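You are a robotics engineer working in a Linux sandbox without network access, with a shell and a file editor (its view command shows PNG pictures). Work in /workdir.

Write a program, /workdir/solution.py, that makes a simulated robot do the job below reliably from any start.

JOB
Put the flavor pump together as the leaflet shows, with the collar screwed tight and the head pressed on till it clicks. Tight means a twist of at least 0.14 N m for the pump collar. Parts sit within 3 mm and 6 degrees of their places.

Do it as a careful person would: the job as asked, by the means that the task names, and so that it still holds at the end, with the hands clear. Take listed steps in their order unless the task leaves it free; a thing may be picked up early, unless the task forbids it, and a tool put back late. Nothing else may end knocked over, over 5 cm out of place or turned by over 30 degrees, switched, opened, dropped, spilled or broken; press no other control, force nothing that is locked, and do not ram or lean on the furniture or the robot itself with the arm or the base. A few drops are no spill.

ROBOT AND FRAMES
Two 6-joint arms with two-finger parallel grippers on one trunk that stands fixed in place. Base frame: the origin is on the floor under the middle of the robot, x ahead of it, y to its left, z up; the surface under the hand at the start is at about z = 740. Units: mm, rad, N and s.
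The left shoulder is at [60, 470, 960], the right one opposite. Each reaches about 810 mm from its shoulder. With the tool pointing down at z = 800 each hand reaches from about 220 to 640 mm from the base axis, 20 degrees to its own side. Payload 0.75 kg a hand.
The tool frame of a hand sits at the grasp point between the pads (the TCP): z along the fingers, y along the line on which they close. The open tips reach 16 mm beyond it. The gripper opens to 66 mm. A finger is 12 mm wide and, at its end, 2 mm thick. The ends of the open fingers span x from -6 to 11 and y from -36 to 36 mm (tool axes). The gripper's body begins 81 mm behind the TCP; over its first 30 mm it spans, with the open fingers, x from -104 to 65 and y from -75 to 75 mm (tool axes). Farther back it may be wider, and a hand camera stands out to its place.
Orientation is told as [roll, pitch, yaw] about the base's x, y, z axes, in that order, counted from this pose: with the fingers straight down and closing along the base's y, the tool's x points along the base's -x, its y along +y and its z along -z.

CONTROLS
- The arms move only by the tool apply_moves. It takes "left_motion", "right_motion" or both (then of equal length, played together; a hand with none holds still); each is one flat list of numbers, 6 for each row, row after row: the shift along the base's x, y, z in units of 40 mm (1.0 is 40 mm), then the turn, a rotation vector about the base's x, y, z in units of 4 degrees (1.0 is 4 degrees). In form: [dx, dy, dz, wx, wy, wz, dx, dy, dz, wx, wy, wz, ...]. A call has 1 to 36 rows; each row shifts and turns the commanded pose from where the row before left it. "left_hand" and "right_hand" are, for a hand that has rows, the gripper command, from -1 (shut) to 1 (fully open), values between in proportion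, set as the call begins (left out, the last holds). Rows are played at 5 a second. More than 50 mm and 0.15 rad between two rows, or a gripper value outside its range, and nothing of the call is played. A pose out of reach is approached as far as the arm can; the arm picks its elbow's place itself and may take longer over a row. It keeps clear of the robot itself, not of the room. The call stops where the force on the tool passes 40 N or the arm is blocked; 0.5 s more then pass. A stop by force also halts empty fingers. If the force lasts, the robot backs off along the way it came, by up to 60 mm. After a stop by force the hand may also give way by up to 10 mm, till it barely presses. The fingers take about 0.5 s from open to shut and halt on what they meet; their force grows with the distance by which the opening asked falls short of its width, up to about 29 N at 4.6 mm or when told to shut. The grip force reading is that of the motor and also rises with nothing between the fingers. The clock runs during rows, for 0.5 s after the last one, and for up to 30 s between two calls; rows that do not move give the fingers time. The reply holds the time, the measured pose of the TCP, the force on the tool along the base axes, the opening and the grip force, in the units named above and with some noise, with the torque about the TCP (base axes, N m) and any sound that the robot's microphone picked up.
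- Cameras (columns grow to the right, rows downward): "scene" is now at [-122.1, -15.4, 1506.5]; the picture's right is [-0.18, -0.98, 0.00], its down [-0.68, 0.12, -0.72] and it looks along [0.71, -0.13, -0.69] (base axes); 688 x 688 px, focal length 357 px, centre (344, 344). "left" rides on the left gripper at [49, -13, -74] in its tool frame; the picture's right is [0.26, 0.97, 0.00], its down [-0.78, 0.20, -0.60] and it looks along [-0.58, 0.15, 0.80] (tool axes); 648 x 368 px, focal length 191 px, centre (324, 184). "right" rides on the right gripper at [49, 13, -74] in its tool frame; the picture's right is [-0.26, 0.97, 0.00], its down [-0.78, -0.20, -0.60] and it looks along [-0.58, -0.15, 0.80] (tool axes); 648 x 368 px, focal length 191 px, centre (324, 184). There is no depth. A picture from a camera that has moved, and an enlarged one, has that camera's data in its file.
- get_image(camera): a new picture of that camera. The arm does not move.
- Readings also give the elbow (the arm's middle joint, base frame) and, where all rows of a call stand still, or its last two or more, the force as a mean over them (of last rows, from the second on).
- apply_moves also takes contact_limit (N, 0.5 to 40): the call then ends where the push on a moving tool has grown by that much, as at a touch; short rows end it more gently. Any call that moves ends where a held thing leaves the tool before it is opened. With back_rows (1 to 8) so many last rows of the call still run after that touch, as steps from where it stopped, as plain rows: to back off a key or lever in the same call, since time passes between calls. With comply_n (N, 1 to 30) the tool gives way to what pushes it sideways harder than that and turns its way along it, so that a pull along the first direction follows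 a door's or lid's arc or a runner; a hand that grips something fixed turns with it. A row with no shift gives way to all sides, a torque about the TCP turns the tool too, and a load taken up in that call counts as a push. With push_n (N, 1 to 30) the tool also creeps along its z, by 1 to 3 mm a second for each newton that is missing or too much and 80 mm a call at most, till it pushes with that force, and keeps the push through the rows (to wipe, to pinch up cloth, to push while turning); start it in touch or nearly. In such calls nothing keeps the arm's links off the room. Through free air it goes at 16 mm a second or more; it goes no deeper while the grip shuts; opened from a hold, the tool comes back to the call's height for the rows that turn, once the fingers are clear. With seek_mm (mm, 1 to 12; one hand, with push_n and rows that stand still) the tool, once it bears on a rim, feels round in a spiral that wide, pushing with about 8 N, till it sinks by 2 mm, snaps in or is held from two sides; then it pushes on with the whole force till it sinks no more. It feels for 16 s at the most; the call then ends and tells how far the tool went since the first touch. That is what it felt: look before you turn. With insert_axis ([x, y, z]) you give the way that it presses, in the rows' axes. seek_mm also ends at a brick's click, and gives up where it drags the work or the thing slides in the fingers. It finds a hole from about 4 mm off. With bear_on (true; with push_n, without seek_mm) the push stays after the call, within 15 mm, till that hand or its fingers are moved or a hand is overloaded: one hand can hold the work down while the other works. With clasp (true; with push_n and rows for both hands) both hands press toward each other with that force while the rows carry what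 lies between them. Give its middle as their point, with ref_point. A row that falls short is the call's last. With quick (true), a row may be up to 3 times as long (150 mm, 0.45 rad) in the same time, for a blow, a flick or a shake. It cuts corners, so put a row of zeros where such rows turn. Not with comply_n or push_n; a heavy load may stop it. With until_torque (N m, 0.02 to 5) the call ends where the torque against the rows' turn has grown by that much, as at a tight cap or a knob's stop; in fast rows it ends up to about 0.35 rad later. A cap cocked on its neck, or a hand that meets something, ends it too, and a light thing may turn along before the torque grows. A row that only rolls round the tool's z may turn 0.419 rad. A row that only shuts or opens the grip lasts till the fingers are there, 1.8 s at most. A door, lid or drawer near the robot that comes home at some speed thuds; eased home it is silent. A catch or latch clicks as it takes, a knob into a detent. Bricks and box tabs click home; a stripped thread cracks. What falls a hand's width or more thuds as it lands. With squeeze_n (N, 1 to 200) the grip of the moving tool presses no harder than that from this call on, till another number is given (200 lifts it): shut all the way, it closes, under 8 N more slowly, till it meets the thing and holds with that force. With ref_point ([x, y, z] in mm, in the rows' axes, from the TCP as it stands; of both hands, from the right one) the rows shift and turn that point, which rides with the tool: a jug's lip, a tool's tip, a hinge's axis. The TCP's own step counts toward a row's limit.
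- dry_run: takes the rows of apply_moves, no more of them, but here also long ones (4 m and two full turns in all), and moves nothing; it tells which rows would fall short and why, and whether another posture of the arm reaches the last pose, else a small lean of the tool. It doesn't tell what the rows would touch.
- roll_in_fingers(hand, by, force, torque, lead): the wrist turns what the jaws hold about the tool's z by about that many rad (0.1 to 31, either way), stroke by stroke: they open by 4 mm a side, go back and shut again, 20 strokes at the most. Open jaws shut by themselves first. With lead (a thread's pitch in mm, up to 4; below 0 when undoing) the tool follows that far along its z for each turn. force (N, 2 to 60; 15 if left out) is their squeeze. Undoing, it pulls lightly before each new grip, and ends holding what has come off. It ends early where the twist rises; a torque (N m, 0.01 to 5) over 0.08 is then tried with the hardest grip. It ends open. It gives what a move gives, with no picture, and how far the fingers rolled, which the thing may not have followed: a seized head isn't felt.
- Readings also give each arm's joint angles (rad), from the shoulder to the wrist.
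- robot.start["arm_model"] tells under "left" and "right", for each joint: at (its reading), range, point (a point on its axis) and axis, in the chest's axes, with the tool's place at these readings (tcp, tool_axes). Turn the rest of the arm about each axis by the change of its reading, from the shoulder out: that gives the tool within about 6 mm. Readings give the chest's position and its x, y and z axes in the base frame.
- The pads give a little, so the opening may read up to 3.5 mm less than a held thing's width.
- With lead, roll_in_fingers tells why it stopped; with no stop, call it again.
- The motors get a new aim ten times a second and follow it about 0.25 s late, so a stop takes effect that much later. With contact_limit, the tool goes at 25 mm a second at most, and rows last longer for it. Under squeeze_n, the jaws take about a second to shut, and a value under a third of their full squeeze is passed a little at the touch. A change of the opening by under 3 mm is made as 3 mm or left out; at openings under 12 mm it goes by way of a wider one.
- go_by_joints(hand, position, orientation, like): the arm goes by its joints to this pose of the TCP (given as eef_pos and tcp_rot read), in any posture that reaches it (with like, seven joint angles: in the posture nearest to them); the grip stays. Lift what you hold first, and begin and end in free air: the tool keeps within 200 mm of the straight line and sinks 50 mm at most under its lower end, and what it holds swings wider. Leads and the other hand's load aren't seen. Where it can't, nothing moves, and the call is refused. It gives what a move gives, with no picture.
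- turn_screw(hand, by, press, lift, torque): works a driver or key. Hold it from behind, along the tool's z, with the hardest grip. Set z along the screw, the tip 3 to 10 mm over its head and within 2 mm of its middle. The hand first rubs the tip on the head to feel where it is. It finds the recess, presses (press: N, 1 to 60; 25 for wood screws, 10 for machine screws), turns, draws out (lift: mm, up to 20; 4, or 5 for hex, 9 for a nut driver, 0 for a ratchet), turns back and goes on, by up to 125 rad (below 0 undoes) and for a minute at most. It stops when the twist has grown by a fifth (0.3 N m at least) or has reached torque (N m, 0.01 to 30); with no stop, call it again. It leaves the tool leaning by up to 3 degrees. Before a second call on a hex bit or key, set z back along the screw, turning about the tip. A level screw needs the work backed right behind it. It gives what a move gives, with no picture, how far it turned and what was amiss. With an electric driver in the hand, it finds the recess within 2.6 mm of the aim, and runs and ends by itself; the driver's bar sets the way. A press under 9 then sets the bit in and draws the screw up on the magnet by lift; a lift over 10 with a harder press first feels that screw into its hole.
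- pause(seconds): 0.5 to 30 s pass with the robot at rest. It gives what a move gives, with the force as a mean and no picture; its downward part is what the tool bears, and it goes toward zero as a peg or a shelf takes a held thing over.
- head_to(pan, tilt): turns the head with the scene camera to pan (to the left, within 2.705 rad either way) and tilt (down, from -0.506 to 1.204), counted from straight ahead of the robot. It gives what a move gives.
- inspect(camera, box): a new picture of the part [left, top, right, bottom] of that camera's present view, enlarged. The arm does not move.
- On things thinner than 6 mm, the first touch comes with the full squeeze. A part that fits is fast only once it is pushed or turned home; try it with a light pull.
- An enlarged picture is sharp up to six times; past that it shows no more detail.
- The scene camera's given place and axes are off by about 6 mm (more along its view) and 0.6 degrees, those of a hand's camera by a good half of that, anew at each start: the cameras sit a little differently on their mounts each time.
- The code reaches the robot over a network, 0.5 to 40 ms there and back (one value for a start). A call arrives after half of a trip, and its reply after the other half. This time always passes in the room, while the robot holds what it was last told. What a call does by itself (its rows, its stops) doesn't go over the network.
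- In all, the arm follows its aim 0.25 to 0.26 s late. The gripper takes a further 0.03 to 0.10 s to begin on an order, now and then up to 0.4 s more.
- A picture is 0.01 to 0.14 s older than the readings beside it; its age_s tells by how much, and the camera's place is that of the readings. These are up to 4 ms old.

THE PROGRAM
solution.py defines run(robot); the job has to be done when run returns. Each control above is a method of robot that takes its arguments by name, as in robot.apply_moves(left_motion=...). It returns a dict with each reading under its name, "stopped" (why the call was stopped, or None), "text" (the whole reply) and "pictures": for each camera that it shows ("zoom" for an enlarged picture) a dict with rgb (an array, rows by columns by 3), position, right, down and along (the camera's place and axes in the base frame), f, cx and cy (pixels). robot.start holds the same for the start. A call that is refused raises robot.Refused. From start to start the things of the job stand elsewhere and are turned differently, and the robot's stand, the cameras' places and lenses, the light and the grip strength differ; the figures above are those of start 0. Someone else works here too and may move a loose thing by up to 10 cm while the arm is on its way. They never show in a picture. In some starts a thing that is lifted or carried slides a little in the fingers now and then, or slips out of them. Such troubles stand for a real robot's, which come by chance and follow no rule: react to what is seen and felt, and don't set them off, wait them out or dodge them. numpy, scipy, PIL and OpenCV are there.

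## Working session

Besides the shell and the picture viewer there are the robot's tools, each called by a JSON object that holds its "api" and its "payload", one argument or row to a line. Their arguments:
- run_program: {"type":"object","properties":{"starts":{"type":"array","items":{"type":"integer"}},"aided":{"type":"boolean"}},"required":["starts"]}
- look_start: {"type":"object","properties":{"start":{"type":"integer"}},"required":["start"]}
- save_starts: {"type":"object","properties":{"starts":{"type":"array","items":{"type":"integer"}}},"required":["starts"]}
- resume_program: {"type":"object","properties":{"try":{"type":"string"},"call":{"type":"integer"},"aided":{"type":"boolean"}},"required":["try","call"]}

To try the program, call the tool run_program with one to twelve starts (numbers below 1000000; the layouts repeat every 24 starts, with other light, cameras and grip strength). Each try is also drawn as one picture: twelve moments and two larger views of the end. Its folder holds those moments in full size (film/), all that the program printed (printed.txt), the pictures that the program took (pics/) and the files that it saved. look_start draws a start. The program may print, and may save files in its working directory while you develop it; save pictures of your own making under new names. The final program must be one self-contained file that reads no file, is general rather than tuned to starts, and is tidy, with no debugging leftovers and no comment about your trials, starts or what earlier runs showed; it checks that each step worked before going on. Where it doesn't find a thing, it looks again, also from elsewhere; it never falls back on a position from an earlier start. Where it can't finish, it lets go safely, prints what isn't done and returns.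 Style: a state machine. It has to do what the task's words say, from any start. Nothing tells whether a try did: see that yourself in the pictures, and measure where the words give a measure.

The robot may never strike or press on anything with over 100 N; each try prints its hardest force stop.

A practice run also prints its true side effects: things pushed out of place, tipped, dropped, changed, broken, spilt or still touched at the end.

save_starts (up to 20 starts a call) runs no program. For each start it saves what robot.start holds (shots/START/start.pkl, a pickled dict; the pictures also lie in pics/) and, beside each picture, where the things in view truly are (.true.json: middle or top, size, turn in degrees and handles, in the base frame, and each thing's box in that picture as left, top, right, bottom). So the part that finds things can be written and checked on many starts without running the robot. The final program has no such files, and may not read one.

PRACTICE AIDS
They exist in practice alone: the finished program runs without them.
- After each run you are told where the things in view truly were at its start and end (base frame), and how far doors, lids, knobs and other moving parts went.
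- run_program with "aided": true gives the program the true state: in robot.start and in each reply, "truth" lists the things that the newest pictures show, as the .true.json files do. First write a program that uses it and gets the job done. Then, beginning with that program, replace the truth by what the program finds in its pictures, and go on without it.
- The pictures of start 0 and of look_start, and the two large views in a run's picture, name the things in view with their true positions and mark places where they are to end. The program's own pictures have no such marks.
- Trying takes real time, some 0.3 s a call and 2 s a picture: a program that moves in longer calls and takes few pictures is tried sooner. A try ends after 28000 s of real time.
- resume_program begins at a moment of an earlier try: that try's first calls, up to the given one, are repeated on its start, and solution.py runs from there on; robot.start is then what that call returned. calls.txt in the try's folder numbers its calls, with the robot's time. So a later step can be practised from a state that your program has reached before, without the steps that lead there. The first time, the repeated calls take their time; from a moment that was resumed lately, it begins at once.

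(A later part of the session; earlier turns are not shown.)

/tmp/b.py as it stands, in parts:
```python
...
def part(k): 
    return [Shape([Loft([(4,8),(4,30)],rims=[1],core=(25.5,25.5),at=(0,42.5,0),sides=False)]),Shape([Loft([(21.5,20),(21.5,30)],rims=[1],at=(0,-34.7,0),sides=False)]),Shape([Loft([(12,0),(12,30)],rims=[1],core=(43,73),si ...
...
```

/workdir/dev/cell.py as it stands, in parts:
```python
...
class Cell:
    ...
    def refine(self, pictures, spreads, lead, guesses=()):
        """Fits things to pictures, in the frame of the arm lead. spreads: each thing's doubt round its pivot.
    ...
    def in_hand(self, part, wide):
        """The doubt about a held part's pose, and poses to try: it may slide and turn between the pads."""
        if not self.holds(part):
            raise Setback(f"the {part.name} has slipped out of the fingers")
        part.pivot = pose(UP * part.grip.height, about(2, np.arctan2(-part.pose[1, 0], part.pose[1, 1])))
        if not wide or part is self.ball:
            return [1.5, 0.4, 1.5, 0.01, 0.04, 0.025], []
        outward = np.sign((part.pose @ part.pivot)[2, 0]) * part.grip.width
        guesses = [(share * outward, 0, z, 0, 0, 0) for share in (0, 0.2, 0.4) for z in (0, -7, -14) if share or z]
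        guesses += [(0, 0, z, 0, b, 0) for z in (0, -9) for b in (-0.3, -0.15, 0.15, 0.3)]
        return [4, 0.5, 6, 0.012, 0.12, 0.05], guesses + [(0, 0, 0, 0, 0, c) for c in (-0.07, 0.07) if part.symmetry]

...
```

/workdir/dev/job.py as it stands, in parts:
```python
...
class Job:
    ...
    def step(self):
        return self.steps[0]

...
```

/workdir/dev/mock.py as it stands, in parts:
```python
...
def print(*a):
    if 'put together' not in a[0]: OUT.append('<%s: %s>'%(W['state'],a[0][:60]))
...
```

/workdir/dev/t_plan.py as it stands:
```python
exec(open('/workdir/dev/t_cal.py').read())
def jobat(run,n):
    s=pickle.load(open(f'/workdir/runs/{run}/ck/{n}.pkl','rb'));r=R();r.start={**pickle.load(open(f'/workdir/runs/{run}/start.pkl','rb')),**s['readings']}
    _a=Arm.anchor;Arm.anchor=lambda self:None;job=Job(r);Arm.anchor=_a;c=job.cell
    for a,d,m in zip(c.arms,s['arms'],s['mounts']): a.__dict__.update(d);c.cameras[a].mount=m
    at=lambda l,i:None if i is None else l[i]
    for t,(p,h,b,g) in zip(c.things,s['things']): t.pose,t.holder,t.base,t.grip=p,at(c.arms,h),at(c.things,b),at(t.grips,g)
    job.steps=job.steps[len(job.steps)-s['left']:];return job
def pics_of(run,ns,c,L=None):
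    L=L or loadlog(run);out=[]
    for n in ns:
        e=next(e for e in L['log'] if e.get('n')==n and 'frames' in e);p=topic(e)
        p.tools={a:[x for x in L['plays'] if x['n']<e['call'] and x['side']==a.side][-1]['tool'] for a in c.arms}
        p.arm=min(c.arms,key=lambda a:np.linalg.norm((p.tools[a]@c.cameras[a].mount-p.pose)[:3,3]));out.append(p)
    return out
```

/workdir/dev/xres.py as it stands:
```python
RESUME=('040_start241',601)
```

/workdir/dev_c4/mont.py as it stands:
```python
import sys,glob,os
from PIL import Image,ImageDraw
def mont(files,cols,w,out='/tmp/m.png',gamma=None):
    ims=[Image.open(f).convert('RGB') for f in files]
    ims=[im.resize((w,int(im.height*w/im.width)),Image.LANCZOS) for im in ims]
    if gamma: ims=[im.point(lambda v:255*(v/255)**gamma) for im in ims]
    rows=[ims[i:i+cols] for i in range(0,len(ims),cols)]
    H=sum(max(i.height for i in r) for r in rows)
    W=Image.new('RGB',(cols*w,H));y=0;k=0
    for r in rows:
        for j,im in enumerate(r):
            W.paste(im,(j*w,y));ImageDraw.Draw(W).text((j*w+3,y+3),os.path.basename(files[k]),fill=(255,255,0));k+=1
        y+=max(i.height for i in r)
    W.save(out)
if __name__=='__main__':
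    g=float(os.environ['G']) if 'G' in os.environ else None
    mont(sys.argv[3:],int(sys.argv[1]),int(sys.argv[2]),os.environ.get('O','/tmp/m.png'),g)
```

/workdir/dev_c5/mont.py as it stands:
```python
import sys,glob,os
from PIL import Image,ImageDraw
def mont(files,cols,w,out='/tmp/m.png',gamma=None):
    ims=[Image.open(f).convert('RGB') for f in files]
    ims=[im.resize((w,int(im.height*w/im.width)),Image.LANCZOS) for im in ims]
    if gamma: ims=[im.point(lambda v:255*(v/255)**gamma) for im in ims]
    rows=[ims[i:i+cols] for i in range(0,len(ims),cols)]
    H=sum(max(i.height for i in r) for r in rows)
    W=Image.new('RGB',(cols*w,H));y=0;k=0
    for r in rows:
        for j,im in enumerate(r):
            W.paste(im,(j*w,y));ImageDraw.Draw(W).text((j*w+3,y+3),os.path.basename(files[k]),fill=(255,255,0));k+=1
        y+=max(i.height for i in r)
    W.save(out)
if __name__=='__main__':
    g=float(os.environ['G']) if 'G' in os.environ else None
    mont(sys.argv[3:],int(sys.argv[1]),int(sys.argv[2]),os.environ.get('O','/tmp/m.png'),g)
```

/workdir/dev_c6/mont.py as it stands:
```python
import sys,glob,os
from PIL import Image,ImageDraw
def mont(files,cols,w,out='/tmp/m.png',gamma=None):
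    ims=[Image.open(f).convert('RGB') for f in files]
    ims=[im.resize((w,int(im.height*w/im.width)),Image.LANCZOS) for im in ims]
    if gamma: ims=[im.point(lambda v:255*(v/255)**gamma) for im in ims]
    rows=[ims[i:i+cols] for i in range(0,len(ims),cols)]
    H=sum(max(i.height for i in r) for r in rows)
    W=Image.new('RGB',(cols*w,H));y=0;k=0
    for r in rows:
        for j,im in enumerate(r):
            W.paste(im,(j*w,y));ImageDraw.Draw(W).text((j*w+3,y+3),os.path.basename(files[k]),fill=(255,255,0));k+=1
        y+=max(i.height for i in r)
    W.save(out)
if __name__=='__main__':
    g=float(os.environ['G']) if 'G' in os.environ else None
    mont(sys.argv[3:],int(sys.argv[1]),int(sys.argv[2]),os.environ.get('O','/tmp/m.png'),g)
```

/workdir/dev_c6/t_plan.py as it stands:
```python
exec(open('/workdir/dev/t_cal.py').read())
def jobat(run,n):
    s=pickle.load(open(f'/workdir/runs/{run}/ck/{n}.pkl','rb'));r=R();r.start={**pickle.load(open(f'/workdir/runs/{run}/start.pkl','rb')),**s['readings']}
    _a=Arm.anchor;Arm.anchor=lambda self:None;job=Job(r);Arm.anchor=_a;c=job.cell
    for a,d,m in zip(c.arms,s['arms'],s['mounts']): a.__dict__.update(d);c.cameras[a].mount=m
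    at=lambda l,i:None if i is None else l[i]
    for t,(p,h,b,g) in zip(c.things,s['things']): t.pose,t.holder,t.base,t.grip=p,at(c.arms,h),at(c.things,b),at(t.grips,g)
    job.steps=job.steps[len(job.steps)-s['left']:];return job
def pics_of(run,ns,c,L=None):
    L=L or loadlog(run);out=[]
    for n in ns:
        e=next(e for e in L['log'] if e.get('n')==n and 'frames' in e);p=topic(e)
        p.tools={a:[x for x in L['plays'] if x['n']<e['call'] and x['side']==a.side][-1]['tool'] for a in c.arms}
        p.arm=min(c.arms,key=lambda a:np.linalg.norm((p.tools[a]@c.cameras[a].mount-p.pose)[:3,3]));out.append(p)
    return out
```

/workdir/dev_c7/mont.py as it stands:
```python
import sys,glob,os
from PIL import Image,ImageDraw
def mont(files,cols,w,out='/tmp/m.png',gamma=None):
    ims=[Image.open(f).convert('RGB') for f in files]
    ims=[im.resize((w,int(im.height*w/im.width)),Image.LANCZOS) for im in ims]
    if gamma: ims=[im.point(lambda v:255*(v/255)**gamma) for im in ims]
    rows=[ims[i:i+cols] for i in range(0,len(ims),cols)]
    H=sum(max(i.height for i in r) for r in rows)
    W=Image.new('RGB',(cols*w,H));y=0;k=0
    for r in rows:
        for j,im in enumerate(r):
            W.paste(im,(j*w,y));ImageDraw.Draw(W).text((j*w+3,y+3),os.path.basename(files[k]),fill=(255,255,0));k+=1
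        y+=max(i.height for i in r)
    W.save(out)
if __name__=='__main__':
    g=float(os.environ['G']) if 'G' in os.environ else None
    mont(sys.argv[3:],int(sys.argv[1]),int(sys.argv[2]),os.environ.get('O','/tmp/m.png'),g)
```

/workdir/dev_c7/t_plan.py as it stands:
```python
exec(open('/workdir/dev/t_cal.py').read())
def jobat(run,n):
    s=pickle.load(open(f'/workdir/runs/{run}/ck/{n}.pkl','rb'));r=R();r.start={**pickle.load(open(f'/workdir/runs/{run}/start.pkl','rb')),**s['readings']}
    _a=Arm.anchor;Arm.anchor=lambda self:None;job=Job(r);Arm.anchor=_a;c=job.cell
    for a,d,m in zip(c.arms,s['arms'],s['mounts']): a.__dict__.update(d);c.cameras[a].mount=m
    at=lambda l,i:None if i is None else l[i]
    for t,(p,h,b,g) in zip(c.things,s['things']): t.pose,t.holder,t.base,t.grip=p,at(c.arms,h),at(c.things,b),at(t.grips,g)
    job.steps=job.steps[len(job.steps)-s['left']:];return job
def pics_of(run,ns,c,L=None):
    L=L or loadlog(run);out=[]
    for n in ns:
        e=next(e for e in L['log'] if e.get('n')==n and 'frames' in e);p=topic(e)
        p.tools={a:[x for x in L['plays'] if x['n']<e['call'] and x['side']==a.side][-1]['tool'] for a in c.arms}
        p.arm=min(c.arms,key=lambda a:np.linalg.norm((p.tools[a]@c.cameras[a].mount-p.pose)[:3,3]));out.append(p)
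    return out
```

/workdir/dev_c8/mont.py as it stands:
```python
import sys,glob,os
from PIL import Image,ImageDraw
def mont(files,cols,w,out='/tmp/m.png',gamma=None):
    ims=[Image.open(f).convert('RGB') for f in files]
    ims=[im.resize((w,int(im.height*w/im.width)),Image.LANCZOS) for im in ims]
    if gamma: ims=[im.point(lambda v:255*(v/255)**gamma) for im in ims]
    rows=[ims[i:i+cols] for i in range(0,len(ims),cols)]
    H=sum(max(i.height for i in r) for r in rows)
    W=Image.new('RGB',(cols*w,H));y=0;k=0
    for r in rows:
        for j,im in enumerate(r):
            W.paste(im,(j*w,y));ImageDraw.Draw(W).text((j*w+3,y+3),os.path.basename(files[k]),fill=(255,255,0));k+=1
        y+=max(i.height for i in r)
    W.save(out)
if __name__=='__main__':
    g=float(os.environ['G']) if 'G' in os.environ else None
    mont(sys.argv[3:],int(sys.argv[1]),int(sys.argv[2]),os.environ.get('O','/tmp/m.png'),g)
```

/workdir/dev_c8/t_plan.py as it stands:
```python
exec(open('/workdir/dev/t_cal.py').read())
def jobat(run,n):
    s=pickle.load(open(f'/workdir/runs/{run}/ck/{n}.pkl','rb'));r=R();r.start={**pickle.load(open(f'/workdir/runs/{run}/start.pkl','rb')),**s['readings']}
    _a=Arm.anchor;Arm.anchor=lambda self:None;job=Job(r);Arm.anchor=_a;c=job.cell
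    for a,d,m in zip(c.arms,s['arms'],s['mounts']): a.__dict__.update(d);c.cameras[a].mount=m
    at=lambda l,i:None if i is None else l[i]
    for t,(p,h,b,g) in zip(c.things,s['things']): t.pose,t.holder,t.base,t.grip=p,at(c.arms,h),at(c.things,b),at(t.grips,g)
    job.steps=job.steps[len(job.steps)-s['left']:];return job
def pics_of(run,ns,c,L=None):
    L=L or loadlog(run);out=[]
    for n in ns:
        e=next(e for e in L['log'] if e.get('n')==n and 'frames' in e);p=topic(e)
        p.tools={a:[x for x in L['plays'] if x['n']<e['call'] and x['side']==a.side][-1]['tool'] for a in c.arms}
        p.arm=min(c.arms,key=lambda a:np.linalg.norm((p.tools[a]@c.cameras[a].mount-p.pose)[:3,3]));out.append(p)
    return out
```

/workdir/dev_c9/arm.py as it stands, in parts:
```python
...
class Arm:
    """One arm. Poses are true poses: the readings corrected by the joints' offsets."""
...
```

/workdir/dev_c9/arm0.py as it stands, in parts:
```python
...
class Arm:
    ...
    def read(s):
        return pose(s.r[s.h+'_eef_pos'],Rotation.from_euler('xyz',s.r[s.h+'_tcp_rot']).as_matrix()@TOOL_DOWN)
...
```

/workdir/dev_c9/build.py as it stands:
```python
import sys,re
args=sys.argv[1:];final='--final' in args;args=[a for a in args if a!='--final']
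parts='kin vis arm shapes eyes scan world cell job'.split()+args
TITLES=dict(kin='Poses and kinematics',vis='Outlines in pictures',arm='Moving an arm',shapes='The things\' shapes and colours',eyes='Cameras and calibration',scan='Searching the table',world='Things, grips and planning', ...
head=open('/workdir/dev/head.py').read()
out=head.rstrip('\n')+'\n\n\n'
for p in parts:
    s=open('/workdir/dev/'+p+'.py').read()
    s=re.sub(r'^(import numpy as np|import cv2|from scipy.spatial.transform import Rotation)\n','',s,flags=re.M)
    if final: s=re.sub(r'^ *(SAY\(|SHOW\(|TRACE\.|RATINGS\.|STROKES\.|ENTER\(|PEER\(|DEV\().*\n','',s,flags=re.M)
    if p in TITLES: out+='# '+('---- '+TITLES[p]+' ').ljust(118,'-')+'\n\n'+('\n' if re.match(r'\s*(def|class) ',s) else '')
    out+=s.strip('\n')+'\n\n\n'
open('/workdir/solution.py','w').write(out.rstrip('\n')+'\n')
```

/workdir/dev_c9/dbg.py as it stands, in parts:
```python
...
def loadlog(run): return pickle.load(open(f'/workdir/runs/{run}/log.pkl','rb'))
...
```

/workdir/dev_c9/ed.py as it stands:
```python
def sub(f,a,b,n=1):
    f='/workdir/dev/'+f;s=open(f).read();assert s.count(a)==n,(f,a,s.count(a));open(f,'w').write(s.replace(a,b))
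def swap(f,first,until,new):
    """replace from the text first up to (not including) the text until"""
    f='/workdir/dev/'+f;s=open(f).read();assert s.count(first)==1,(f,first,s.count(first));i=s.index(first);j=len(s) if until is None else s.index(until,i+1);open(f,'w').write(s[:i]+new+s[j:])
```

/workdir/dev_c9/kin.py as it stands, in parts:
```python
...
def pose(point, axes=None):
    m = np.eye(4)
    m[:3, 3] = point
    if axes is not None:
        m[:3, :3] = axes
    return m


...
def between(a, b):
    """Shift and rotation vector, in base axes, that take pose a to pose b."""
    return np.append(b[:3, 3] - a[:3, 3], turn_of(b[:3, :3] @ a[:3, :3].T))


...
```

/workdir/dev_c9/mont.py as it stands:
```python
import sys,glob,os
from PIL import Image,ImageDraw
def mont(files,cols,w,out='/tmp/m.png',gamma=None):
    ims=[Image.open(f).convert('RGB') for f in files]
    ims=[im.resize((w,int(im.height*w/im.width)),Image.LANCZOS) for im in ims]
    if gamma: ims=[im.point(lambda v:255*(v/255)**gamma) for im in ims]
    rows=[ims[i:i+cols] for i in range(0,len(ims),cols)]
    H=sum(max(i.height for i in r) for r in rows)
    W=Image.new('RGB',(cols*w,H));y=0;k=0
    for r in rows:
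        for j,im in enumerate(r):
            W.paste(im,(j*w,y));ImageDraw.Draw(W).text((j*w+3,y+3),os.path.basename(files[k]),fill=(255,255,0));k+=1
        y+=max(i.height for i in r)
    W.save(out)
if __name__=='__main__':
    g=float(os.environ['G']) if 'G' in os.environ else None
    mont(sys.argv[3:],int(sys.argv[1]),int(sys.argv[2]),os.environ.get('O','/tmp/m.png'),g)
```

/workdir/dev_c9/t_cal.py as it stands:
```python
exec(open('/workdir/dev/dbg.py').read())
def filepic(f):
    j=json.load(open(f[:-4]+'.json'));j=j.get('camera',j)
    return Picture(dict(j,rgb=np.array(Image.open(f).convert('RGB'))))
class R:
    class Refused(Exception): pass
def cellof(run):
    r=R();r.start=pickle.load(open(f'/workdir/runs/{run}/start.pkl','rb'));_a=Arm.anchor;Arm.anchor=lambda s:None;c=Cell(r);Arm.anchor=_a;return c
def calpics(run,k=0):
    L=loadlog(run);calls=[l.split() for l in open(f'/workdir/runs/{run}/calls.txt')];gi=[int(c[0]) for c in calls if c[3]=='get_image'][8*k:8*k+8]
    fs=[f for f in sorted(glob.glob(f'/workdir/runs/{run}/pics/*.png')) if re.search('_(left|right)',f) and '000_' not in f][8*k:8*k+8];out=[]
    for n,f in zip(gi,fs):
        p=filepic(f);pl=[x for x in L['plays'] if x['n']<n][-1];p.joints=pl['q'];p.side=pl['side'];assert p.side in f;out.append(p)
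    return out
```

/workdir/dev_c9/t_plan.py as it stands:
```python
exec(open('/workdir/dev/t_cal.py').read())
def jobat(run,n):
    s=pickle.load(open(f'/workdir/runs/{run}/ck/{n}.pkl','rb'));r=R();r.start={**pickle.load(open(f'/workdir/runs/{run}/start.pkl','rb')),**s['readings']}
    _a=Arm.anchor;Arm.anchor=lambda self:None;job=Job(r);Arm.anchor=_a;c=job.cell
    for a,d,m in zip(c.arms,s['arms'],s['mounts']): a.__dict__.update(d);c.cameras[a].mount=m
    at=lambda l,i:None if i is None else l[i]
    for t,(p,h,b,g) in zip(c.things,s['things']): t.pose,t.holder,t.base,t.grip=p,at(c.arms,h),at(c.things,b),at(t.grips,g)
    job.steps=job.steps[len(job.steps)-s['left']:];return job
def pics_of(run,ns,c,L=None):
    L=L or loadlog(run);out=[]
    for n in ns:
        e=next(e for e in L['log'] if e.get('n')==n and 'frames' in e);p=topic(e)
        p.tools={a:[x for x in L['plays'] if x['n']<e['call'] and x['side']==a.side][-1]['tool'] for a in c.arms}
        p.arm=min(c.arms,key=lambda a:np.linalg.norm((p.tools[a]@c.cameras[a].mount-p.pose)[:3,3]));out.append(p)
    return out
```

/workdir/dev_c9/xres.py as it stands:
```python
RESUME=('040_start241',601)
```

{"api": "run_program", "payload": {
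  "starts": [275,276,277,288,289,290,292,299,321,345],
  "aided": true
}}

```text
start 275: the program ran to its end; ended at 1778 s after 1143 calls; force stops 0; side effects: none; picture: runs/046_start275/film.png
truly, at the start (base frame, mm): pump stand middle [563.0, -48.0, 755.0], turned -66.0 degrees; square pump jar middle [669.0, 111.0, 792.0], turned -50.0 degrees; pump barrel middle [568.0, -197.0, 801.0], turned -59.0 degrees; return spring middle [594.0, -240.0, 781.0], turned -59.0 degrees; pump plunger middle [617.0, -279.0, 800.0], turned -59.0 degrees; dose ring middle [397.0, -82.0, 747.0], turned -123.0 degrees; dosing cup middle [482.0, 180.0, 766.0], turned -68.0 degrees; pump collar middle [661.0, 208.0, 757.0], turned -76.0 degrees; pump head middle [424.0, -331.0, 754.0], turned -15.0 degrees; drying block middle [604.0, -257.0, 757.0], turned -59.0 degrees
truly, at the end (base frame, mm): pump stand middle [563.0, -49.0, 755.0], turned -66.0 degrees; square pump jar middle [602.0, -32.0, 800.0], turned -68.0 degrees; pump barrel middle [602.0, -32.0, 814.0], turned -93.0 degrees; pump plunger middle [602.0, -32.0, 886.0], turned -88.0 degrees; dose ring middle [602.0, -31.0, 880.0], turned 157.0 degrees; dosing cup middle [532.0, -63.0, 786.0], turned -146.0 degrees; pump collar middle [602.0, -32.0, 856.0], turned -106.0 degrees; pump head middle [572.0, -45.0, 922.0], turned -67.0 degrees; hub cap middle [468.0, 445.0, 748.0], turned -90.0 degrees; wing nut middle [463.0, 515.0, 750.0], turned -20.0 degrees; crank grip middle [543.0, 460.0, 760.0], turned -90.0 degrees; wing nut middle [463.0, 590.0, 750.0], turned -70.0 degrees; churn crank middle [545.0, 562.0, 754.0], turned -85.0 degrees; drying block middle [604.0, -257.0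, 757.0], turned -58.0 degrees; churn bridge middle [628.0, 515.0, 746.0], turned -93.0 degrees
Setback: the collar isn't where it was
The pump is put together.

start 276: the program ran to its end; ended at 1480 s after 1022 calls; force stops 0; side effects: none; picture: runs/046_start276/film.png
truly, at the start (base frame, mm): pump stand middle [483.0, -82.0, 755.0], turned -94.0 degrees; square pump jar middle [576.0, 109.0, 792.0], turned -97.0 degrees; pump barrel middle [624.0, -226.0, 801.0], turned -82.0 degrees; return spring middle [631.0, -275.0, 781.0], turned -82.0 degrees; pump plunger middle [638.0, -320.0, 800.0], turned -82.0 degrees; dose ring middle [554.0, -212.0, 747.0], turned -82.0 degrees; dosing cup middle [452.0, 121.0, 766.0], turned -121.0 degrees; pump collar middle [539.0, 216.0, 757.0], turned -69.0 degrees; pump head middle [398.0, -260.0, 754.0], turned 17.0 degrees; drying block middle [634.0, -295.0, 757.0], turned -82.0 degrees
truly, at the end (base frame, mm): pump stand middle [483.0, -82.0, 755.0], turned -94.0 degrees; square pump jar middle [525.0, -85.0, 800.0], turned -96.0 degrees; pump barrel middle [525.0, -85.0, 814.0], turned -67.0 degrees; return spring middle [525.0, -86.0, 830.0], turned -36.0 degrees; pump plunger middle [524.0, -85.0, 886.0], turned -48.0 degrees; dose ring middle [525.0, -85.0, 881.0], turned -118.0 degrees; dosing cup middle [449.0, -79.0, 786.0], turned 174.0 degrees; pump collar middle [525.0, -85.0, 856.0], turned -160.0 degrees; pump head middle [491.0, -83.0, 922.0], turned -94.0 degrees; hub cap middle [468.0, 445.0, 748.0], turned -90.0 degrees; wing nut middle [463.0, 515.0, 750.0], turned -20.0 degrees; crank grip middle [543.0, 460.0, 760.0], turned -90.0 degrees; wing nut middle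 [463.0, 590.0, 750.0], turned -70.0 degrees; churn crank middle [545.0, 562.0, 754.0], turned -85.0 degrees; drying block middle [633.0, -296.0, 757.0], turned -82.0 degrees; churn bridge middle [628.0, 515.0, 746.0], turned -93.0 degrees
Setback: the collar isn't where it was
The pump is put together.

start 277: the program ran to its end; ended at 1419 s after 961 calls; force stops 0; side effects: none; picture: runs/046_start277/film.png
truly, at the start (base frame, mm): pump stand middle [498.0, -54.0, 755.0], turned -96.0 degrees; square pump jar middle [621.0, 117.0, 792.0], turned -62.0 degrees; pump barrel middle [586.0, -230.0, 801.0], turned -98.0 degrees; return spring middle [579.0, -280.0, 781.0], turned -98.0 degrees; pump plunger middle [572.0, -324.0, 800.0], turned -98.0 degrees; dose ring middle [485.0, -196.0, 747.0], turned -120.0 degrees; dosing cup middle [540.0, 123.0, 766.0], turned -102.0 degrees; pump collar middle [543.0, 253.0, 757.0], turned -121.0 degrees; pump head middle [464.0, -288.0, 754.0], turned -20.0 degrees; drying block middle [576.0, -300.0, 757.0], turned -98.0 degrees
truly, at the end (base frame, mm): pump stand middle [498.0, -54.0, 755.0], turned -96.0 degrees; square pump jar middle [540.0, -59.0, 800.0], turned -97.0 degrees; pump barrel middle [540.0, -58.0, 814.0], turned -98.0 degrees; pump plunger middle [540.0, -59.0, 886.0], turned -37.0 degrees; dose ring middle [540.0, -59.0, 880.0], turned -57.0 degrees; dosing cup middle [464.0, -51.0, 786.0], turned -86.0 degrees; pump collar middle [540.0, -59.0, 856.0], turned -128.0 degrees; pump head middle [507.0, -55.0, 923.0], turned -96.0 degrees; hub cap middle [468.0, 445.0, 748.0], turned -90.0 degrees; wing nut middle [463.0, 515.0, 750.0], turned -20.0 degrees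; crank grip middle [543.0, 460.0, 760.0], turned -90.0 degrees; wing nut middle [463.0, 590.0, 750.0], turned -70.0 degrees; drying block middle [575.0, -300.0, 757.0], turned -99.0 degrees; churn crank middle [545.0, 562.0, 754.0], turned -85.0 degrees; churn bridge middle [628.0, 515.0, 746.0], turned -93.0 degrees; churn tub middle [513.0, 750.0, 828.0], turned -90.0 degrees
The pump is put together.

start 288: the program ran to its end; ended at 1459 s after 917 calls; force stops 0; side effects: none; picture: runs/046_start288/film.png
truly, at the start (base frame, mm): pump stand middle [537.0, 1.0, 755.0], turned -89.0 degrees; square pump jar middle [621.0, 121.0, 792.0], turned -82.0 degrees; pump barrel middle [565.0, -218.0, 801.0], turned -62.0 degrees; return spring middle [589.0, -262.0, 781.0], turned -62.0 degrees; pump plunger middle [610.0, -302.0, 800.0], turned -62.0 degrees; dose ring middle [406.0, -75.0, 747.0], turned -78.0 degrees; dosing cup middle [458.0, 155.0, 766.0], turned -104.0 degrees; pump collar middle [538.0, 179.0, 757.0], turned -117.0 degrees; pump head middle [383.0, -293.0, 754.0], turned -10.0 degrees; drying block middle [598.0, -280.0, 757.0], turned -62.0 degrees
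truly, at the end (base frame, mm): pump stand middle [536.0, 2.0, 755.0], turned -89.0 degrees; square pump jar middle [578.0, 1.0, 800.0], turned -90.0 degrees; pump barrel middle [579.0, 1.0, 814.0], turned -122.0 degrees; return spring middle [578.0, 1.0, 830.0], turned 16.0 degrees; pump plunger middle [578.0, 1.0, 886.0], turned -123.0 degrees; dose ring middle [579.0, 1.0, 880.0], turned -159.0 degrees; dosing cup middle [502.0, 1.0, 786.0], turned -73.0 degrees; pump collar middle [578.0, 1.0, 856.0], turned -52.0 degrees; pump head middle [545.0, 1.0, 923.0], turned -90.0 degrees; hub cap middle [468.0, 445.0, 748.0], turned -90.0 degrees; wing nut middle [463.0, 515.0, 750.0], turned -20.0 degrees; crank grip middle [543.0, 460.0, 760.0], turned -90.0 degrees; wing nut middle [463.0, 590.0, 750.0], turned -70.0 degrees; drying block middle [598.0, -280.0, 757.0], turned -63.0 degrees; churn crank middle [545.0, 562.0, 754.0], turned -85.0 degrees; churn bridge middle [628.0, 515.0, 746.0], turned -93.0 degrees
The pump is put together.

start 289: the program ran to its end; ended at 1458 s after 1004 calls; force stops 0; side effects: none; picture: runs/046_start289/film.png
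truly, at the start (base frame, mm): pump stand middle [500.0, -46.0, 755.0], turned -112.0 degrees; square pump jar middle [580.0, 109.0, 792.0], turned -79.0 degrees; pump barrel middle [572.0, -201.0, 801.0], turned -59.0 degrees; return spring middle [598.0, -244.0, 781.0], turned -59.0 degrees; pump plunger middle [621.0, -282.0, 800.0], turned -59.0 degrees; dose ring middle [347.0, -132.0, 747.0], turned -117.0 degrees; dosing cup middle [490.0, 105.0, 766.0], turned -90.0 degrees; pump collar middle [547.0, 199.0, 757.0], turned -126.0 degrees; pump head middle [419.0, -275.0, 754.0], turned 6.0 degrees; drying block middle [608.0, -261.0, 757.0], turned -59.0 degrees
truly, at the end (base frame, mm): pump stand middle [500.0, -46.0, 755.0], turned -112.0 degrees; square pump jar middle [539.0, -61.0, 800.0], turned -113.0 degrees; pump barrel middle [539.0, -61.0, 814.0], turned -2.0 degrees; pump plunger middle [538.0, -60.0, 886.0], turned -5.0 degrees; dose ring middle [538.0, -61.0, 880.0], turned 159.0 degrees; dosing cup middle [467.0, -32.0, 786.0], turned -152.0 degrees; pump collar middle [539.0, -61.0, 856.0], turned 152.0 degrees; pump head middle [506.0, -48.0, 922.0], turned -112.0 degrees; hub cap middle [468.0, 445.0, 748.0], turned -90.0 degrees; wing nut middle [463.0, 515.0, 750.0], turned -20.0 degrees; crank grip middle [543.0, 460.0, 760.0], turned -90.0 degrees; wing nut middle [463.0, 590.0, 750.0], turned -70.0 degrees; churn crank middle [545.0, 562.0, 754.0], turned -85.0 degrees; drying block middle [608.0, -261.0, 757.0], turned -58.0 degrees; churn bridge middle [628.0, 515.0, 746.0], turned -93.0 degrees
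The pump is put together.

start 290: the program ran to its end; ended at 1914 s after 1238 calls; force stops 0; side effects: none; picture: runs/046_start290/film.png
truly, at the start (base frame, mm): pump stand middle [526.0, -78.0, 755.0], turned -77.0 degrees; square pump jar middle [647.0, 117.0, 792.0], turned -85.0 degrees; pump barrel middle [608.0, -201.0, 801.0], turned -93.0 degrees; valve ball middle [600.0, -341.0, 776.0], turned -93.0 degrees; return spring middle [605.0, -251.0, 781.0], turned -93.0 degrees; pump plunger middle [602.0, -296.0, 800.0], turned -93.0 degrees; dose ring middle [366.0, -107.0, 747.0], turned -75.0 degrees; dosing cup middle [393.0, 69.0, 766.0], turned -63.0 degrees; pump collar middle [471.0, 122.0, 757.0], turned -104.0 degrees; pump head middle [481.0, -354.0, 754.0], turned -4.0 degrees; drying block middle [604.0, -271.0, 757.0], turned -93.0 degrees
truly, at the end (base frame, mm): pump stand middle [526.0, -77.0, 755.0], turned -79.0 degrees; square pump jar middle [567.0, -69.0, 800.0], turned -80.0 degrees; pump barrel middle [567.0, -69.0, 814.0], turned -77.0 degrees; pump plunger middle [566.0, -70.0, 886.0], turned -31.0 degrees; dose ring middle [567.0, -70.0, 880.0], turned -5.0 degrees; dosing cup middle [492.0, -84.0, 786.0], turned -113.0 degrees; pump collar middle [567.0, -69.0, 856.0], turned -92.0 degrees; pump head middle [534.0, -76.0, 922.0], turned -79.0 degrees; hub cap middle [468.0, 445.0, 748.0], turned -90.0 degrees; wing nut middle [463.0, 515.0, 750.0], turned -20.0 degrees; crank grip middle [543.0, 460.0, 760.0], turned -90.0 degrees; wing nut middle [463.0, 590.0, 750.0], turned -70.0 degrees; churn crank middle [545.0, 562.0, 754.0], turned -85.0 degrees; drying block middle [603.0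, -272.0, 757.0], turned -93.0 degrees; churn bridge middle [628.0, 515.0, 746.0], turned -93.0 degrees; churn tub middle [513.0, 750.0, 828.0], turned -90.0 degrees
Setback: the left arm was stopped
Setback: the head isn't where it should be
Setback: the head isn't where it should be
Setback: the head isn't where it should be
The pump is put together.

start 292: the program ran to its end; ended at 1589 s after 1025 calls; force stops 0; side effects: none; picture: runs/046_start292/film.png
truly, at the start (base frame, mm): pump stand middle [505.0, -16.0, 755.0], turned -60.0 degrees; square pump jar middle [624.0, 132.0, 792.0], turned -64.0 degrees; pump barrel middle [618.0, -237.0, 801.0], turned -109.0 degrees; return spring middle [601.0, -284.0, 781.0], turned -109.0 degrees; pump plunger middle [586.0, -326.0, 800.0], turned -109.0 degrees; dose ring middle [565.0, -157.0, 747.0], turned -115.0 degrees; dosing cup middle [434.0, 162.0, 766.0], turned -111.0 degrees; pump collar middle [495.0, 251.0, 757.0], turned -74.0 degrees; pump head middle [352.0, -268.0, 754.0], turned -5.0 degrees; hub cap middle [468.0, 445.0, 748.0], turned -90.0 degrees
truly, at the end (base frame, mm): pump stand middle [505.0, -16.0, 755.0], turned -60.0 degrees; square pump jar middle [541.0, 5.0, 800.0], turned -61.0 degrees; pump barrel middle [542.0, 5.0, 814.0], turned -114.0 degrees; pump plunger middle [541.0, 5.0, 886.0], turned -132.0 degrees; dose ring middle [542.0, 5.0, 880.0], turned -170.0 degrees; dosing cup middle [474.0, -33.0, 786.0], turned -174.0 degrees; pump collar middle [541.0, 5.0, 856.0], turned -50.0 degrees; pump head middle [513.0, -11.0, 923.0], turned -61.0 degrees; hub cap middle [468.0, 445.0, 748.0], turned -90.0 degrees; wing nut middle [463.0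, 515.0, 750.0], turned -20.0 degrees; crank grip middle [543.0, 460.0, 760.0], turned -90.0 degrees; wing nut middle [463.0, 590.0, 750.0], turned -70.0 degrees; drying block middle [595.0, -303.0, 757.0], turned -109.0 degrees; churn crank middle [545.0, 562.0, 754.0], turned -85.0 degrees; churn bridge middle [628.0, 515.0, 746.0], turned -93.0 degrees
Setback: the dose ring isn't where it was
The pump is put together.

start 299: the program ran to its end; ended at 1634 s after 1062 calls; force stops 0; side effects: none; picture: runs/046_start299/film.png
truly, at the start (base frame, mm): pump stand middle [563.0, -48.0, 755.0], turned -66.0 degrees; square pump jar middle [669.0, 111.0, 792.0], turned -50.0 degrees; pump barrel middle [568.0, -197.0, 801.0], turned -59.0 degrees; return spring middle [594.0, -240.0, 781.0], turned -59.0 degrees; pump plunger middle [617.0, -279.0, 800.0], turned -59.0 degrees; dose ring middle [397.0, -82.0, 747.0], turned -123.0 degrees; dosing cup middle [482.0, 180.0, 766.0], turned -68.0 degrees; pump collar middle [661.0, 208.0, 757.0], turned -76.0 degrees; pump head middle [424.0, -331.0, 754.0], turned -15.0 degrees; drying block middle [604.0, -257.0, 757.0], turned -59.0 degrees; hub cap middle [468.0, 445.0, 748.0], turned -90.0 degrees
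truly, at the end (base frame, mm): pump stand middle [563.0, -48.0, 755.0], turned -66.0 degrees; square pump jar middle [602.0, -32.0, 800.0], turned -67.0 degrees; pump barrel middle [602.0, -32.0, 814.0], turned -89.0 degrees; pump plunger middle [602.0, -32.0, 886.0], turned -103.0 degrees; dose ring middle [602.0, -32.0, 880.0], turned 137.0 degrees; dosing cup middle [532.0, -63.0, 786.0], turned -145.0 degrees; pump collar middle [602.0, -32.0, 856.0], turned -123.0 degrees; pump head middle [572.0, -45.0, 922.0], turned -67.0 degrees; hub cap middle [468.0, 445.0, 748.0], turned -90.0 degrees; wing nut middle [463.0, 515.0, 750.0], turned -20.0 degrees; crank grip middle [543.0, 460.0, 760.0], turned -90.0 degrees; wing nut middle [463.0, 590.0, 750.0], turned -70.0 degrees; churn crank middle [545.0, 562.0, 754.0], turned -85.0 degrees; drying block middle [605.0, -257.0, 757.0], turned -58.0 degrees; churn bridge middle [628.0, 515.0, 746.0], turned -93.0 degrees
The pump is put together.

start 321: the program ran to its end; ended at 1543 s after 973 calls; force stops 0; side effects: none; picture: runs/046_start321/film.png
truly, at the start (base frame, mm): pump stand middle [569.0, -59.0, 755.0], turned -82.0 degrees; square pump jar middle [477.0, 62.0, 792.0], turned -99.0 degrees; pump barrel middle [563.0, -200.0, 801.0], turned -81.0 degrees; return spring middle [570.0, -249.0, 781.0], turned -81.0 degrees; pump plunger middle [577.0, -294.0, 800.0], turned -81.0 degrees; dose ring middle [468.0, -156.0, 747.0], turned -127.0 degrees; dosing cup middle [381.0, 34.0, 766.0], turned -68.0 degrees; pump collar middle [573.0, 93.0, 757.0], turned -125.0 degrees; pump head middle [491.0, -357.0, 754.0], turned 5.0 degrees; drying block middle [573.0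, -269.0, 757.0], turned -81.0 degrees
truly, at the end (base frame, mm): pump stand middle [569.0, -59.0, 755.0], turned -82.0 degrees; square pump jar middle [611.0, -53.0, 800.0], turned -83.0 degrees; pump barrel middle [612.0, -54.0, 814.0], turned -51.0 degrees; pump plunger middle [610.0, -54.0, 886.0], turned -5.0 degrees; dose ring middle [611.0, -54.0, 880.0], turned -59.0 degrees; dosing cup middle [535.0, -65.0, 786.0], turned -67.0 degrees; pump collar middle [611.0, -53.0, 856.0], turned -57.0 degrees; pump head middle [577.0, -59.0, 921.0], turned -80.0 degrees; hub cap middle [468.0, 445.0, 748.0], turned -90.0 degrees; wing nut middle [463.0, 515.0, 750.0], turned -20.0 degrees; crank grip middle [543.0, 460.0, 760.0], turned -90.0 degrees; wing nut middle [463.0, 590.0, 750.0], turned -70.0 degrees; drying block middle [574.0, -270.0, 757.0], turned -81.0 degrees; churn crank middle [545.0, 562.0, 754.0], turned -85.0 degrees; churn bridge middle [628.0, 515.0, 746.0], turned -93.0 degrees
The pump is put together.

start 345: the program ran to its end; ended at 1677 s after 1002 calls; force stops 0; side effects: none; picture: runs/046_start345/film.png
truly, at the start (base frame, mm): pump stand middle [569.0, -60.0, 755.0], turned -82.0 degrees; square pump jar middle [477.0, 62.0, 792.0], turned -99.0 degrees; pump barrel middle [563.0, -200.0, 801.0], turned -81.0 degrees; return spring middle [570.0, -249.0, 781.0], turned -81.0 degrees; pump plunger middle [577.0, -294.0, 800.0], turned -81.0 degrees; dose ring middle [468.0, -157.0, 747.0], turned -127.0 degrees; dosing cup middle [381.0, 34.0, 766.0], turned -68.0 degrees; pump collar middle [573.0, 93.0, 757.0], turned -125.0 degrees; pump head middle [491.0, -357.0, 754.0], turned 5.0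 degrees; drying block middle [573.0, -269.0, 757.0], turned -81.0 degrees
truly, at the end (base frame, mm): pump stand middle [569.0, -60.0, 755.0], turned -82.0 degrees; square pump jar middle [611.0, -54.0, 800.0], turned -84.0 degrees; pump barrel middle [610.0, -54.0, 814.0], turned -36.0 degrees; pump plunger middle [610.0, -54.0, 886.0], turned -25.0 degrees; dose ring middle [610.0, -54.0, 880.0], turned -60.0 degrees; dosing cup middle [535.0, -64.0, 786.0], turned -68.0 degrees; pump collar middle [611.0, -54.0, 856.0], turned -87.0 degrees; pump head middle [577.0, -59.0, 923.0], turned -82.0 degrees; hub cap middle [468.0, 445.0, 748.0], turned -90.0 degrees; wing nut middle [463.0, 515.0, 750.0], turned -20.0 degrees; crank grip middle [543.0, 460.0, 760.0], turned -90.0 degrees; wing nut middle [463.0, 590.0, 750.0], turned -70.0 degrees; drying block middle [573.0, -270.0, 757.0], turned -81.0 degrees; churn crank middle [545.0, 562.0, 754.0], turned -85.0 degrees; churn bridge middle [628.0, 515.0, 746.0], turned -93.0 degrees
Setback: the head isn't where it was
The pump is put together.
```

```bash
cd /workdir; cp cand_044.py solution.py; rm -rf dev_c10; cp -r dev dev_c10; cd runs; for s in 275 276 292 345; do grep -B2 -A5 '^!! Setback' 046_start$s/say.txt | grep -v 'RECOVER\|SURVEY' | cut -c1-130; done; grep -B3 -A1 'stop left' 046_start290/say.txt | cut -c1-170; sed -n '/SURVEY head/,$p' 046_start290/say.txt | cut -c1-130; grep -h levelled 046*/say.txt | tr '\n' ' '
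```

```text
  plan collar right 10.34 50.0 22 
    48 collar [0.11] [ 0.8 13.5  1.2 -0.3 -0.3  0. ]
!! Setback: the collar isn't where it was
  made out 49 collar [335. 156. 760.] [329.22 153.82 759.1 ] [(174, 0, -129, 39), (143, 179, 37, 7)]
   truth collar [321.0, 154.0, 757.0] [740.0, 774.0] -58.0 0 @ 554
  made out 50 collar [329.22 153.82 759.1 ] [329.57 153.8  759.94] [(269, 0, -156, 66), (218, 179, 26, 26)]
    45 collar [0.81] [ 0.9 -1.2  4.   0.5  0.3  0. ]
    46 collar [0.8  0.14] [-0.2  1.3 -0.8  0.6  0.4  0. ]
!! Setback: the collar isn't where it was
  made out 47 collar [380. 129. 760.] [371.89 124.97 758.9 ] [(173, 0, 85, 4), (141, 179, -134, 44), (140, 179, -102, 17), (140, 1
   truth collar [373.0, 126.0, 757.0] [740.0, 774.0] -100.0 0 @ 484
  made out 48 collar [371.89 124.97 758.9 ] [371.54 124.75 759.83] [(268, 0, 112, 37), (220, 179, -38, 81), (220, 179, -54, 65), (
  plan dose ring right 5.8 45.0 8 
    61 ring [0.12] [-1.6  0.5  0.4 -0.1 -0.  -0. ]
!! Setback: the dose ring isn't where it was
  made out 62 dose ring [ 464. -121.  760.] [ 474.66 -120.96  747.8 ] [(147, 0, -114, 54)]
   truth dose ring [473.0, -121.0, 747.0] [740.0, 754.0] -116.0 0 @ 813
  made out 63 dose ring [ 474.66 -120.96  747.8 ] [ 474.6  -120.88  748.24] [(162, 0, 136, 73)]
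  plan head right 10.5 50.0 24 
    78 head [0.1] [ 0.4  2.   0.1  0.  -0.   0.3]
!! Setback: the head isn't where it was
  made out 79 head [ 506. -416.  760.] [ 513.68 -441.41  754.31] [(97, 0, -52, 52)]
   truth head [509.0, -447.0, 754.0] [740.0, 768.0] 0.0 0 @ 927
  made out 80 head [ 513.68 -441.41  754.31] [ 513.55 -441.31  755.13] [(256, 0, -51, 51)]
    0 jar [0.45] [ 0.6 -1.4  0.3  0.1  0.  -2.4]
    1 jar [0.45 0.44] [-0.8 -0.3  0.1  0.1 -0.1  0.3]
  gripped [-0.75  0.55 -3.56] 35.3
  stop left stopped in row 7 (left hand): the held thing left the tool; the commanded pose is now the measured one  [646.23 111.43 884.76] 0.0
!! Setback: the left arm was stopped
SURVEY head call 1076 t 1636 cpu 152 MB 283
PICK head call 1081 t 1651 cpu 153 MB 289
  plan head right 3.87 40.0 24 
    85 head [0.79] [-1.4  0.1  0.7  0.   0.   0.4]
    86 head [0.79 0.79] [ 0.1 -0.5  0.1 -0.  -0.  -0. ]
  gripped [ 0.54  0.31 -1.4 ] 32.0
INSERT head call 1098 t 1677 cpu 154 MB 289
    88 head [0.43 0.52 0.27 0.75] [  1.5   0.   -3.4   0.5 -18.1  -1.6] [-0.3  1.2  1.   0.   0.1  0. ]
!! Setback: the head isn't where it should be
RECOVER head call 1105 t 1694 cpu 157 MB 289
SURVEY head call 1108 t 1700 cpu 157 MB 289
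INSERT head call 1113 t 1710 cpu 157 MB 291
    90 head [0.4  0.54 0.25 0.75] [  0.8   0.5  -4.   -0.6 -22.5  -2.5] [ 0.1 -2.3  0.8 -0.  -0.1 -0. ]
!! Setback: the head isn't where it should be
RECOVER head call 1119 t 1724 cpu 160 MB 291
SURVEY head call 1122 t 1730 cpu 160 MB 291
INSERT head call 1127 t 1740 cpu 161 MB 310
    92 head [0.48 0.65 0.21 0.76] [  2.4  -0.2  -8.1   0.4 -21.4   2.4] [ 0.5 -2.6  1.2 -0.  -0.1  0. ]
!! Setback: the head isn't where it should be
RECOVER head call 1133 t 1754 cpu 163 MB 310
SURVEY head call 1136 t 1759 cpu 163 MB 310
SET_DOWN head call 1141 t 1770 cpu 164 MB 312
    93 head [0.81] [ -0.5  -0.1  -4.4  -0.2 -15.6   3.9]
SURVEY head call 1155 t 1799 cpu 165 MB 312
PICK head call 1159 t 1806 cpu 165 MB 315
  plan head right 2.69 40.0 24 
    94 head [0.72] [ 0.9 -0.8  1.7  0.   0.   0.1]
    95 head [0.73 0.72] [-0.6 -0.   0.6  0.   0.2  0.1]
  gripped [-0.9  -0.47 -5.  ] 32.4
INSERT head call 1193 t 1850 cpu 166 MB 315
    97 head [0.77 0.67 0.84 0.72] [-0.8 -0.   1.6 -0.1  0.3  0.1] [ 0.2 -1.5 -0.  -0.2  0.   0. ]
    99 head [0.71 0.67 0.77 0.69] [-0.3 -0.   0.2 -0.   0.1 -0. ] [-0.2 -0.2 -0.  -0.1 -0.1 -0. ]
  sunk 4.82 [-0.71 -1.07] 4.89 32.4
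PRESS head call 1213 t 1878 cpu 170 MB 315
   heard: snap call 1226
  pressed True [-0.05  0.04 15.39] 17.16
CHECK head call 1229 t 1896 cpu 170 MB 315
    101 head [0.73 0.71 0.75 0.63] [ 0.2 -0.9 -0.9  0.7  0.  -0.2] [-0.2  0.6 -0.4  0.   0.  -0. ]
  seated [ 0.31 -1.24 -0.1 ] [ 0.67 -0.04 -0.15]
   truth head [534.0, -76.0, 922.0] [908.0, 937.0] -79.0 1 @ 1236
FINISH  call 1236 t 1905 cpu 170 MB 315
!! The pump is put together.
  levelled 1.64 [571.67 -66.78 740.  ]   levelled 1.47 [498.28 -87.8  710.  ]   levelled 1.38 [515.52 -63.01 730.  ]   levelled 1.83 [533.44   4.22 730.  ]   levelled 1.65 [490.16 -39.97 740.  ]   levelled 1.67 [528.75 -85.33 750.  ]   levelled 1.92 [511.56 -24.61 720.  ]   levelled 1.63 [568.85 -67.74 730.  ]   levelled 1.61 [588.   -54.35 720.  ]   levelled 1.7 [559.77 -58.33 750.  ] 
```

```bash
cd /workdir/dev; python3 mont.py 3 450 ../runs/046_start290/v/08[78]_* ../runs/046_start290/v/09[1236]_*
```

```text
(no output)
```

View /tmp/m.png

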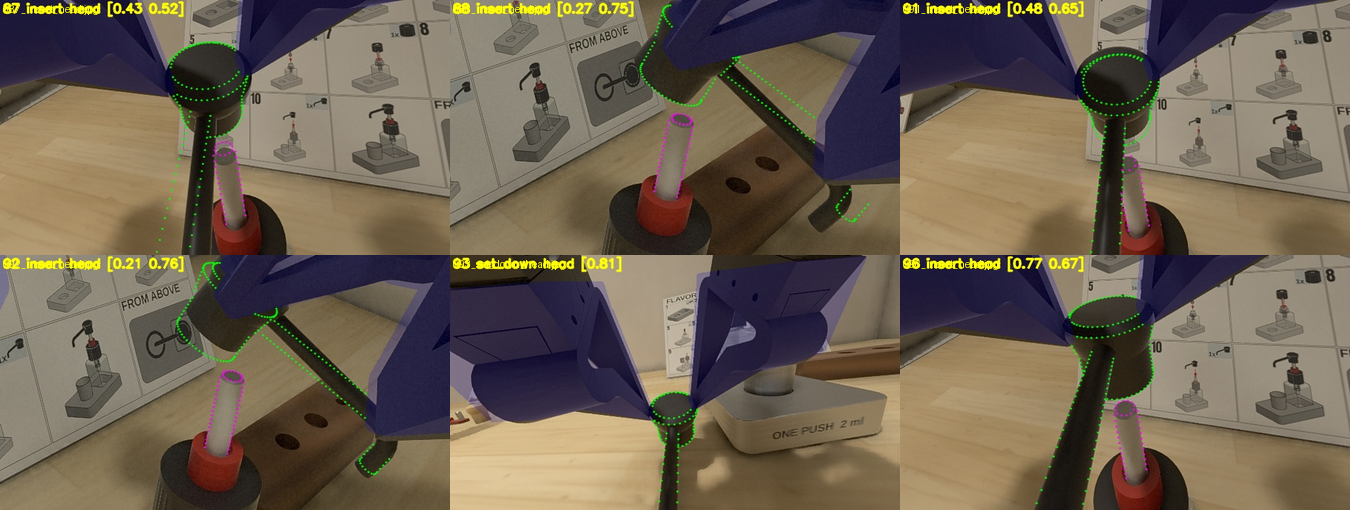

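```bash
cd /workdir/dev; cat > t_al.py <<'E'
exec(open('/workdir/dev/t_plan.py').read())
SAY=lambda *a:None
run='046_start290';L=loadlog(run)
for ck,ns in ((1098,(87,88)),(1113,(89,90)),(1127,(91,92))):
  for mode in ('joint','own','own2'):
    job=jobat(run,ck);c=job.cell;part,target=job.step.part,job.step.target
    pics=pics_of(run,ns,c,L);c.holds=lambda p:True;Arm.tool0=getattr(Arm,'tool0',Arm.tool)
    target.pivot=pose(job.step.spot);p0=part.pose
    doubt,guesses=c.in_hand(part,True);t0=time.time();own=None
    if mode!='joint':
        for k in range(1+(mode=='own2')):
            part.pose,own=c.refine(pics[:1],{part:doubt},part.holder,guesses)[part];doubt,guesses=c.in_hand(part,True)
        guesses=[]
    f=c.refine(pics,{part:doubt,target:[4,4,3,.01,.01,.04]},part.holder,guesses)
    d=between(p0@part.pivot,f[part][0]@part.pivot)
    print(ck,mode,own,f[part][1],f[target][1],d[:3],np.degrees(d[3:]),'%.1fs'%(time.time()-t0))
E
python3 t_al.py 2>&1 | tail -12
```

```text
1098 joint None [0.43 0.27] [0.52 0.75] [1.01 0.04 3.57] [  0.7  -18.1    1.57] 2.5s
1098 own [0.43] [0.48 0.57] [0.63 0.73] [3.64 0.09 2.53] [  1.14 -26.36   2.94] 0.9s
1098 own2 [0.7] [0.69 0.79] [0.65 0.75] [ 3.66 -0.    2.63] [ -0.97 -27.72  -1.61] 1.6s
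1113 joint None [0.4  0.25] [0.54 0.75] [1.92 0.49 3.6 ] [  2.09 -22.5    1.52] 2.5s
1113 own [0.35] [0.42 0.23] [0.52 0.75] [1.06 0.28 3.68] [  1.11 -18.72   1.21] 0.9s
1113 own2 [0.69] [0.69 0.79] [0.63 0.77] [3.71 0.02 2.52] [ -1.08 -27.77  -1.71] 1.5s
1127 joint None [0.48 0.21] [0.65 0.76] [ 3.34 -0.22  7.75] [ -1.87 -21.42  -1.55] 2.4s
1127 own [0.37] [0.51 0.7 ] [0.52 0.74] [3.73 0.11 2.4 ] [  0.14 -27.06   0.73] 1.0s
1127 own2 [0.68] [0.68 0.82] [0.64 0.76] [3.71 0.04 2.53] [ -1.11 -27.76  -1.83] 1.6s
```

```bash
cd /workdir/dev; cat > t_al.py <<'E'
exec(open('/workdir/dev/t_plan.py').read())
SAY=lambda *a:None
run='046_start290';L=loadlog(run)
for ck,ns in ((1098,(87,88)),(1113,(89,90)),(1127,(91,92))):
  for mode in ('more','again'):
    job=jobat(run,ck);c=job.cell;part,target=job.step.part,job.step.target
    pics=pics_of(run,ns,c,L);c.holds=lambda p:True
    target.pivot=pose(job.step.spot);p0=part.pose;t0=time.time();sh=[]
    for k in range(3 if mode=='again' else 1):
        doubt,guesses=c.in_hand(part,True)
        if mode=='more': guesses+=[(0,0,0,0,b,0) for b in (-.6,-.45,.45,.6)]
        f=c.refine(pics,{part:doubt,target:[4,4,3,.01,.01,.04]},part.holder,guesses);part.pose=f[part][0];sh.append(f[part][1])
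    d=between(p0@part.pivot,f[part][0]@part.pivot)
    print(ck,mode,*sh,f[target][1],d[:3],np.degrees(d[3:]),'%.1fs'%(time.time()-t0))
E
python3 t_al.py 2>&1 | tail -12
```

```text
1098 more [0.69 0.79] [0.65 0.75] [ 3.66 -0.02  2.63] [ -1.02 -27.69  -1.57] 2.8s
1098 again [0.43 0.27] [0.69 0.79] [0.69 0.79] [0.66 0.75] [ 3.66 -0.01  2.63] [ -0.99 -27.72  -1.6 ] 7.1s
1113 more [0.69 0.79] [0.63 0.77] [3.7  0.01 2.53] [ -1.11 -27.73  -1.67] 3.0s
1113 again [0.4  0.25] [0.68 0.79] [0.69 0.79] [0.63 0.77] [3.7  0.03 2.52] [ -0.97 -27.74  -1.76] 7.2s
1127 more [0.68 0.82] [0.65 0.76] [3.71 0.02 2.55] [ -1.16 -27.73  -1.78] 3.0s
1127 again [0.48 0.21] [0.68 0.81] [0.68 0.82] [0.65 0.76] [3.71 0.03 2.55] [ -1.15 -27.77  -1.81] 7.2s
```

```bash
cd /workdir/dev; cat > /tmp/e.py <<'E'
exec(open('/workdir/dev/ed.py').read())
sub('cell.py','for z in (0, -9) for b in (-0.3, -0.15, 0.15, 0.3)]','for z in (0, -9) for b in np.arange(-4, 5) * 0.15 if b]',1)
E
python3 /tmp/e.py; echo "RESUME=('046_start290',1098)" > xres.py; python3 build.py xdev xres
```

```text
(no output)
```

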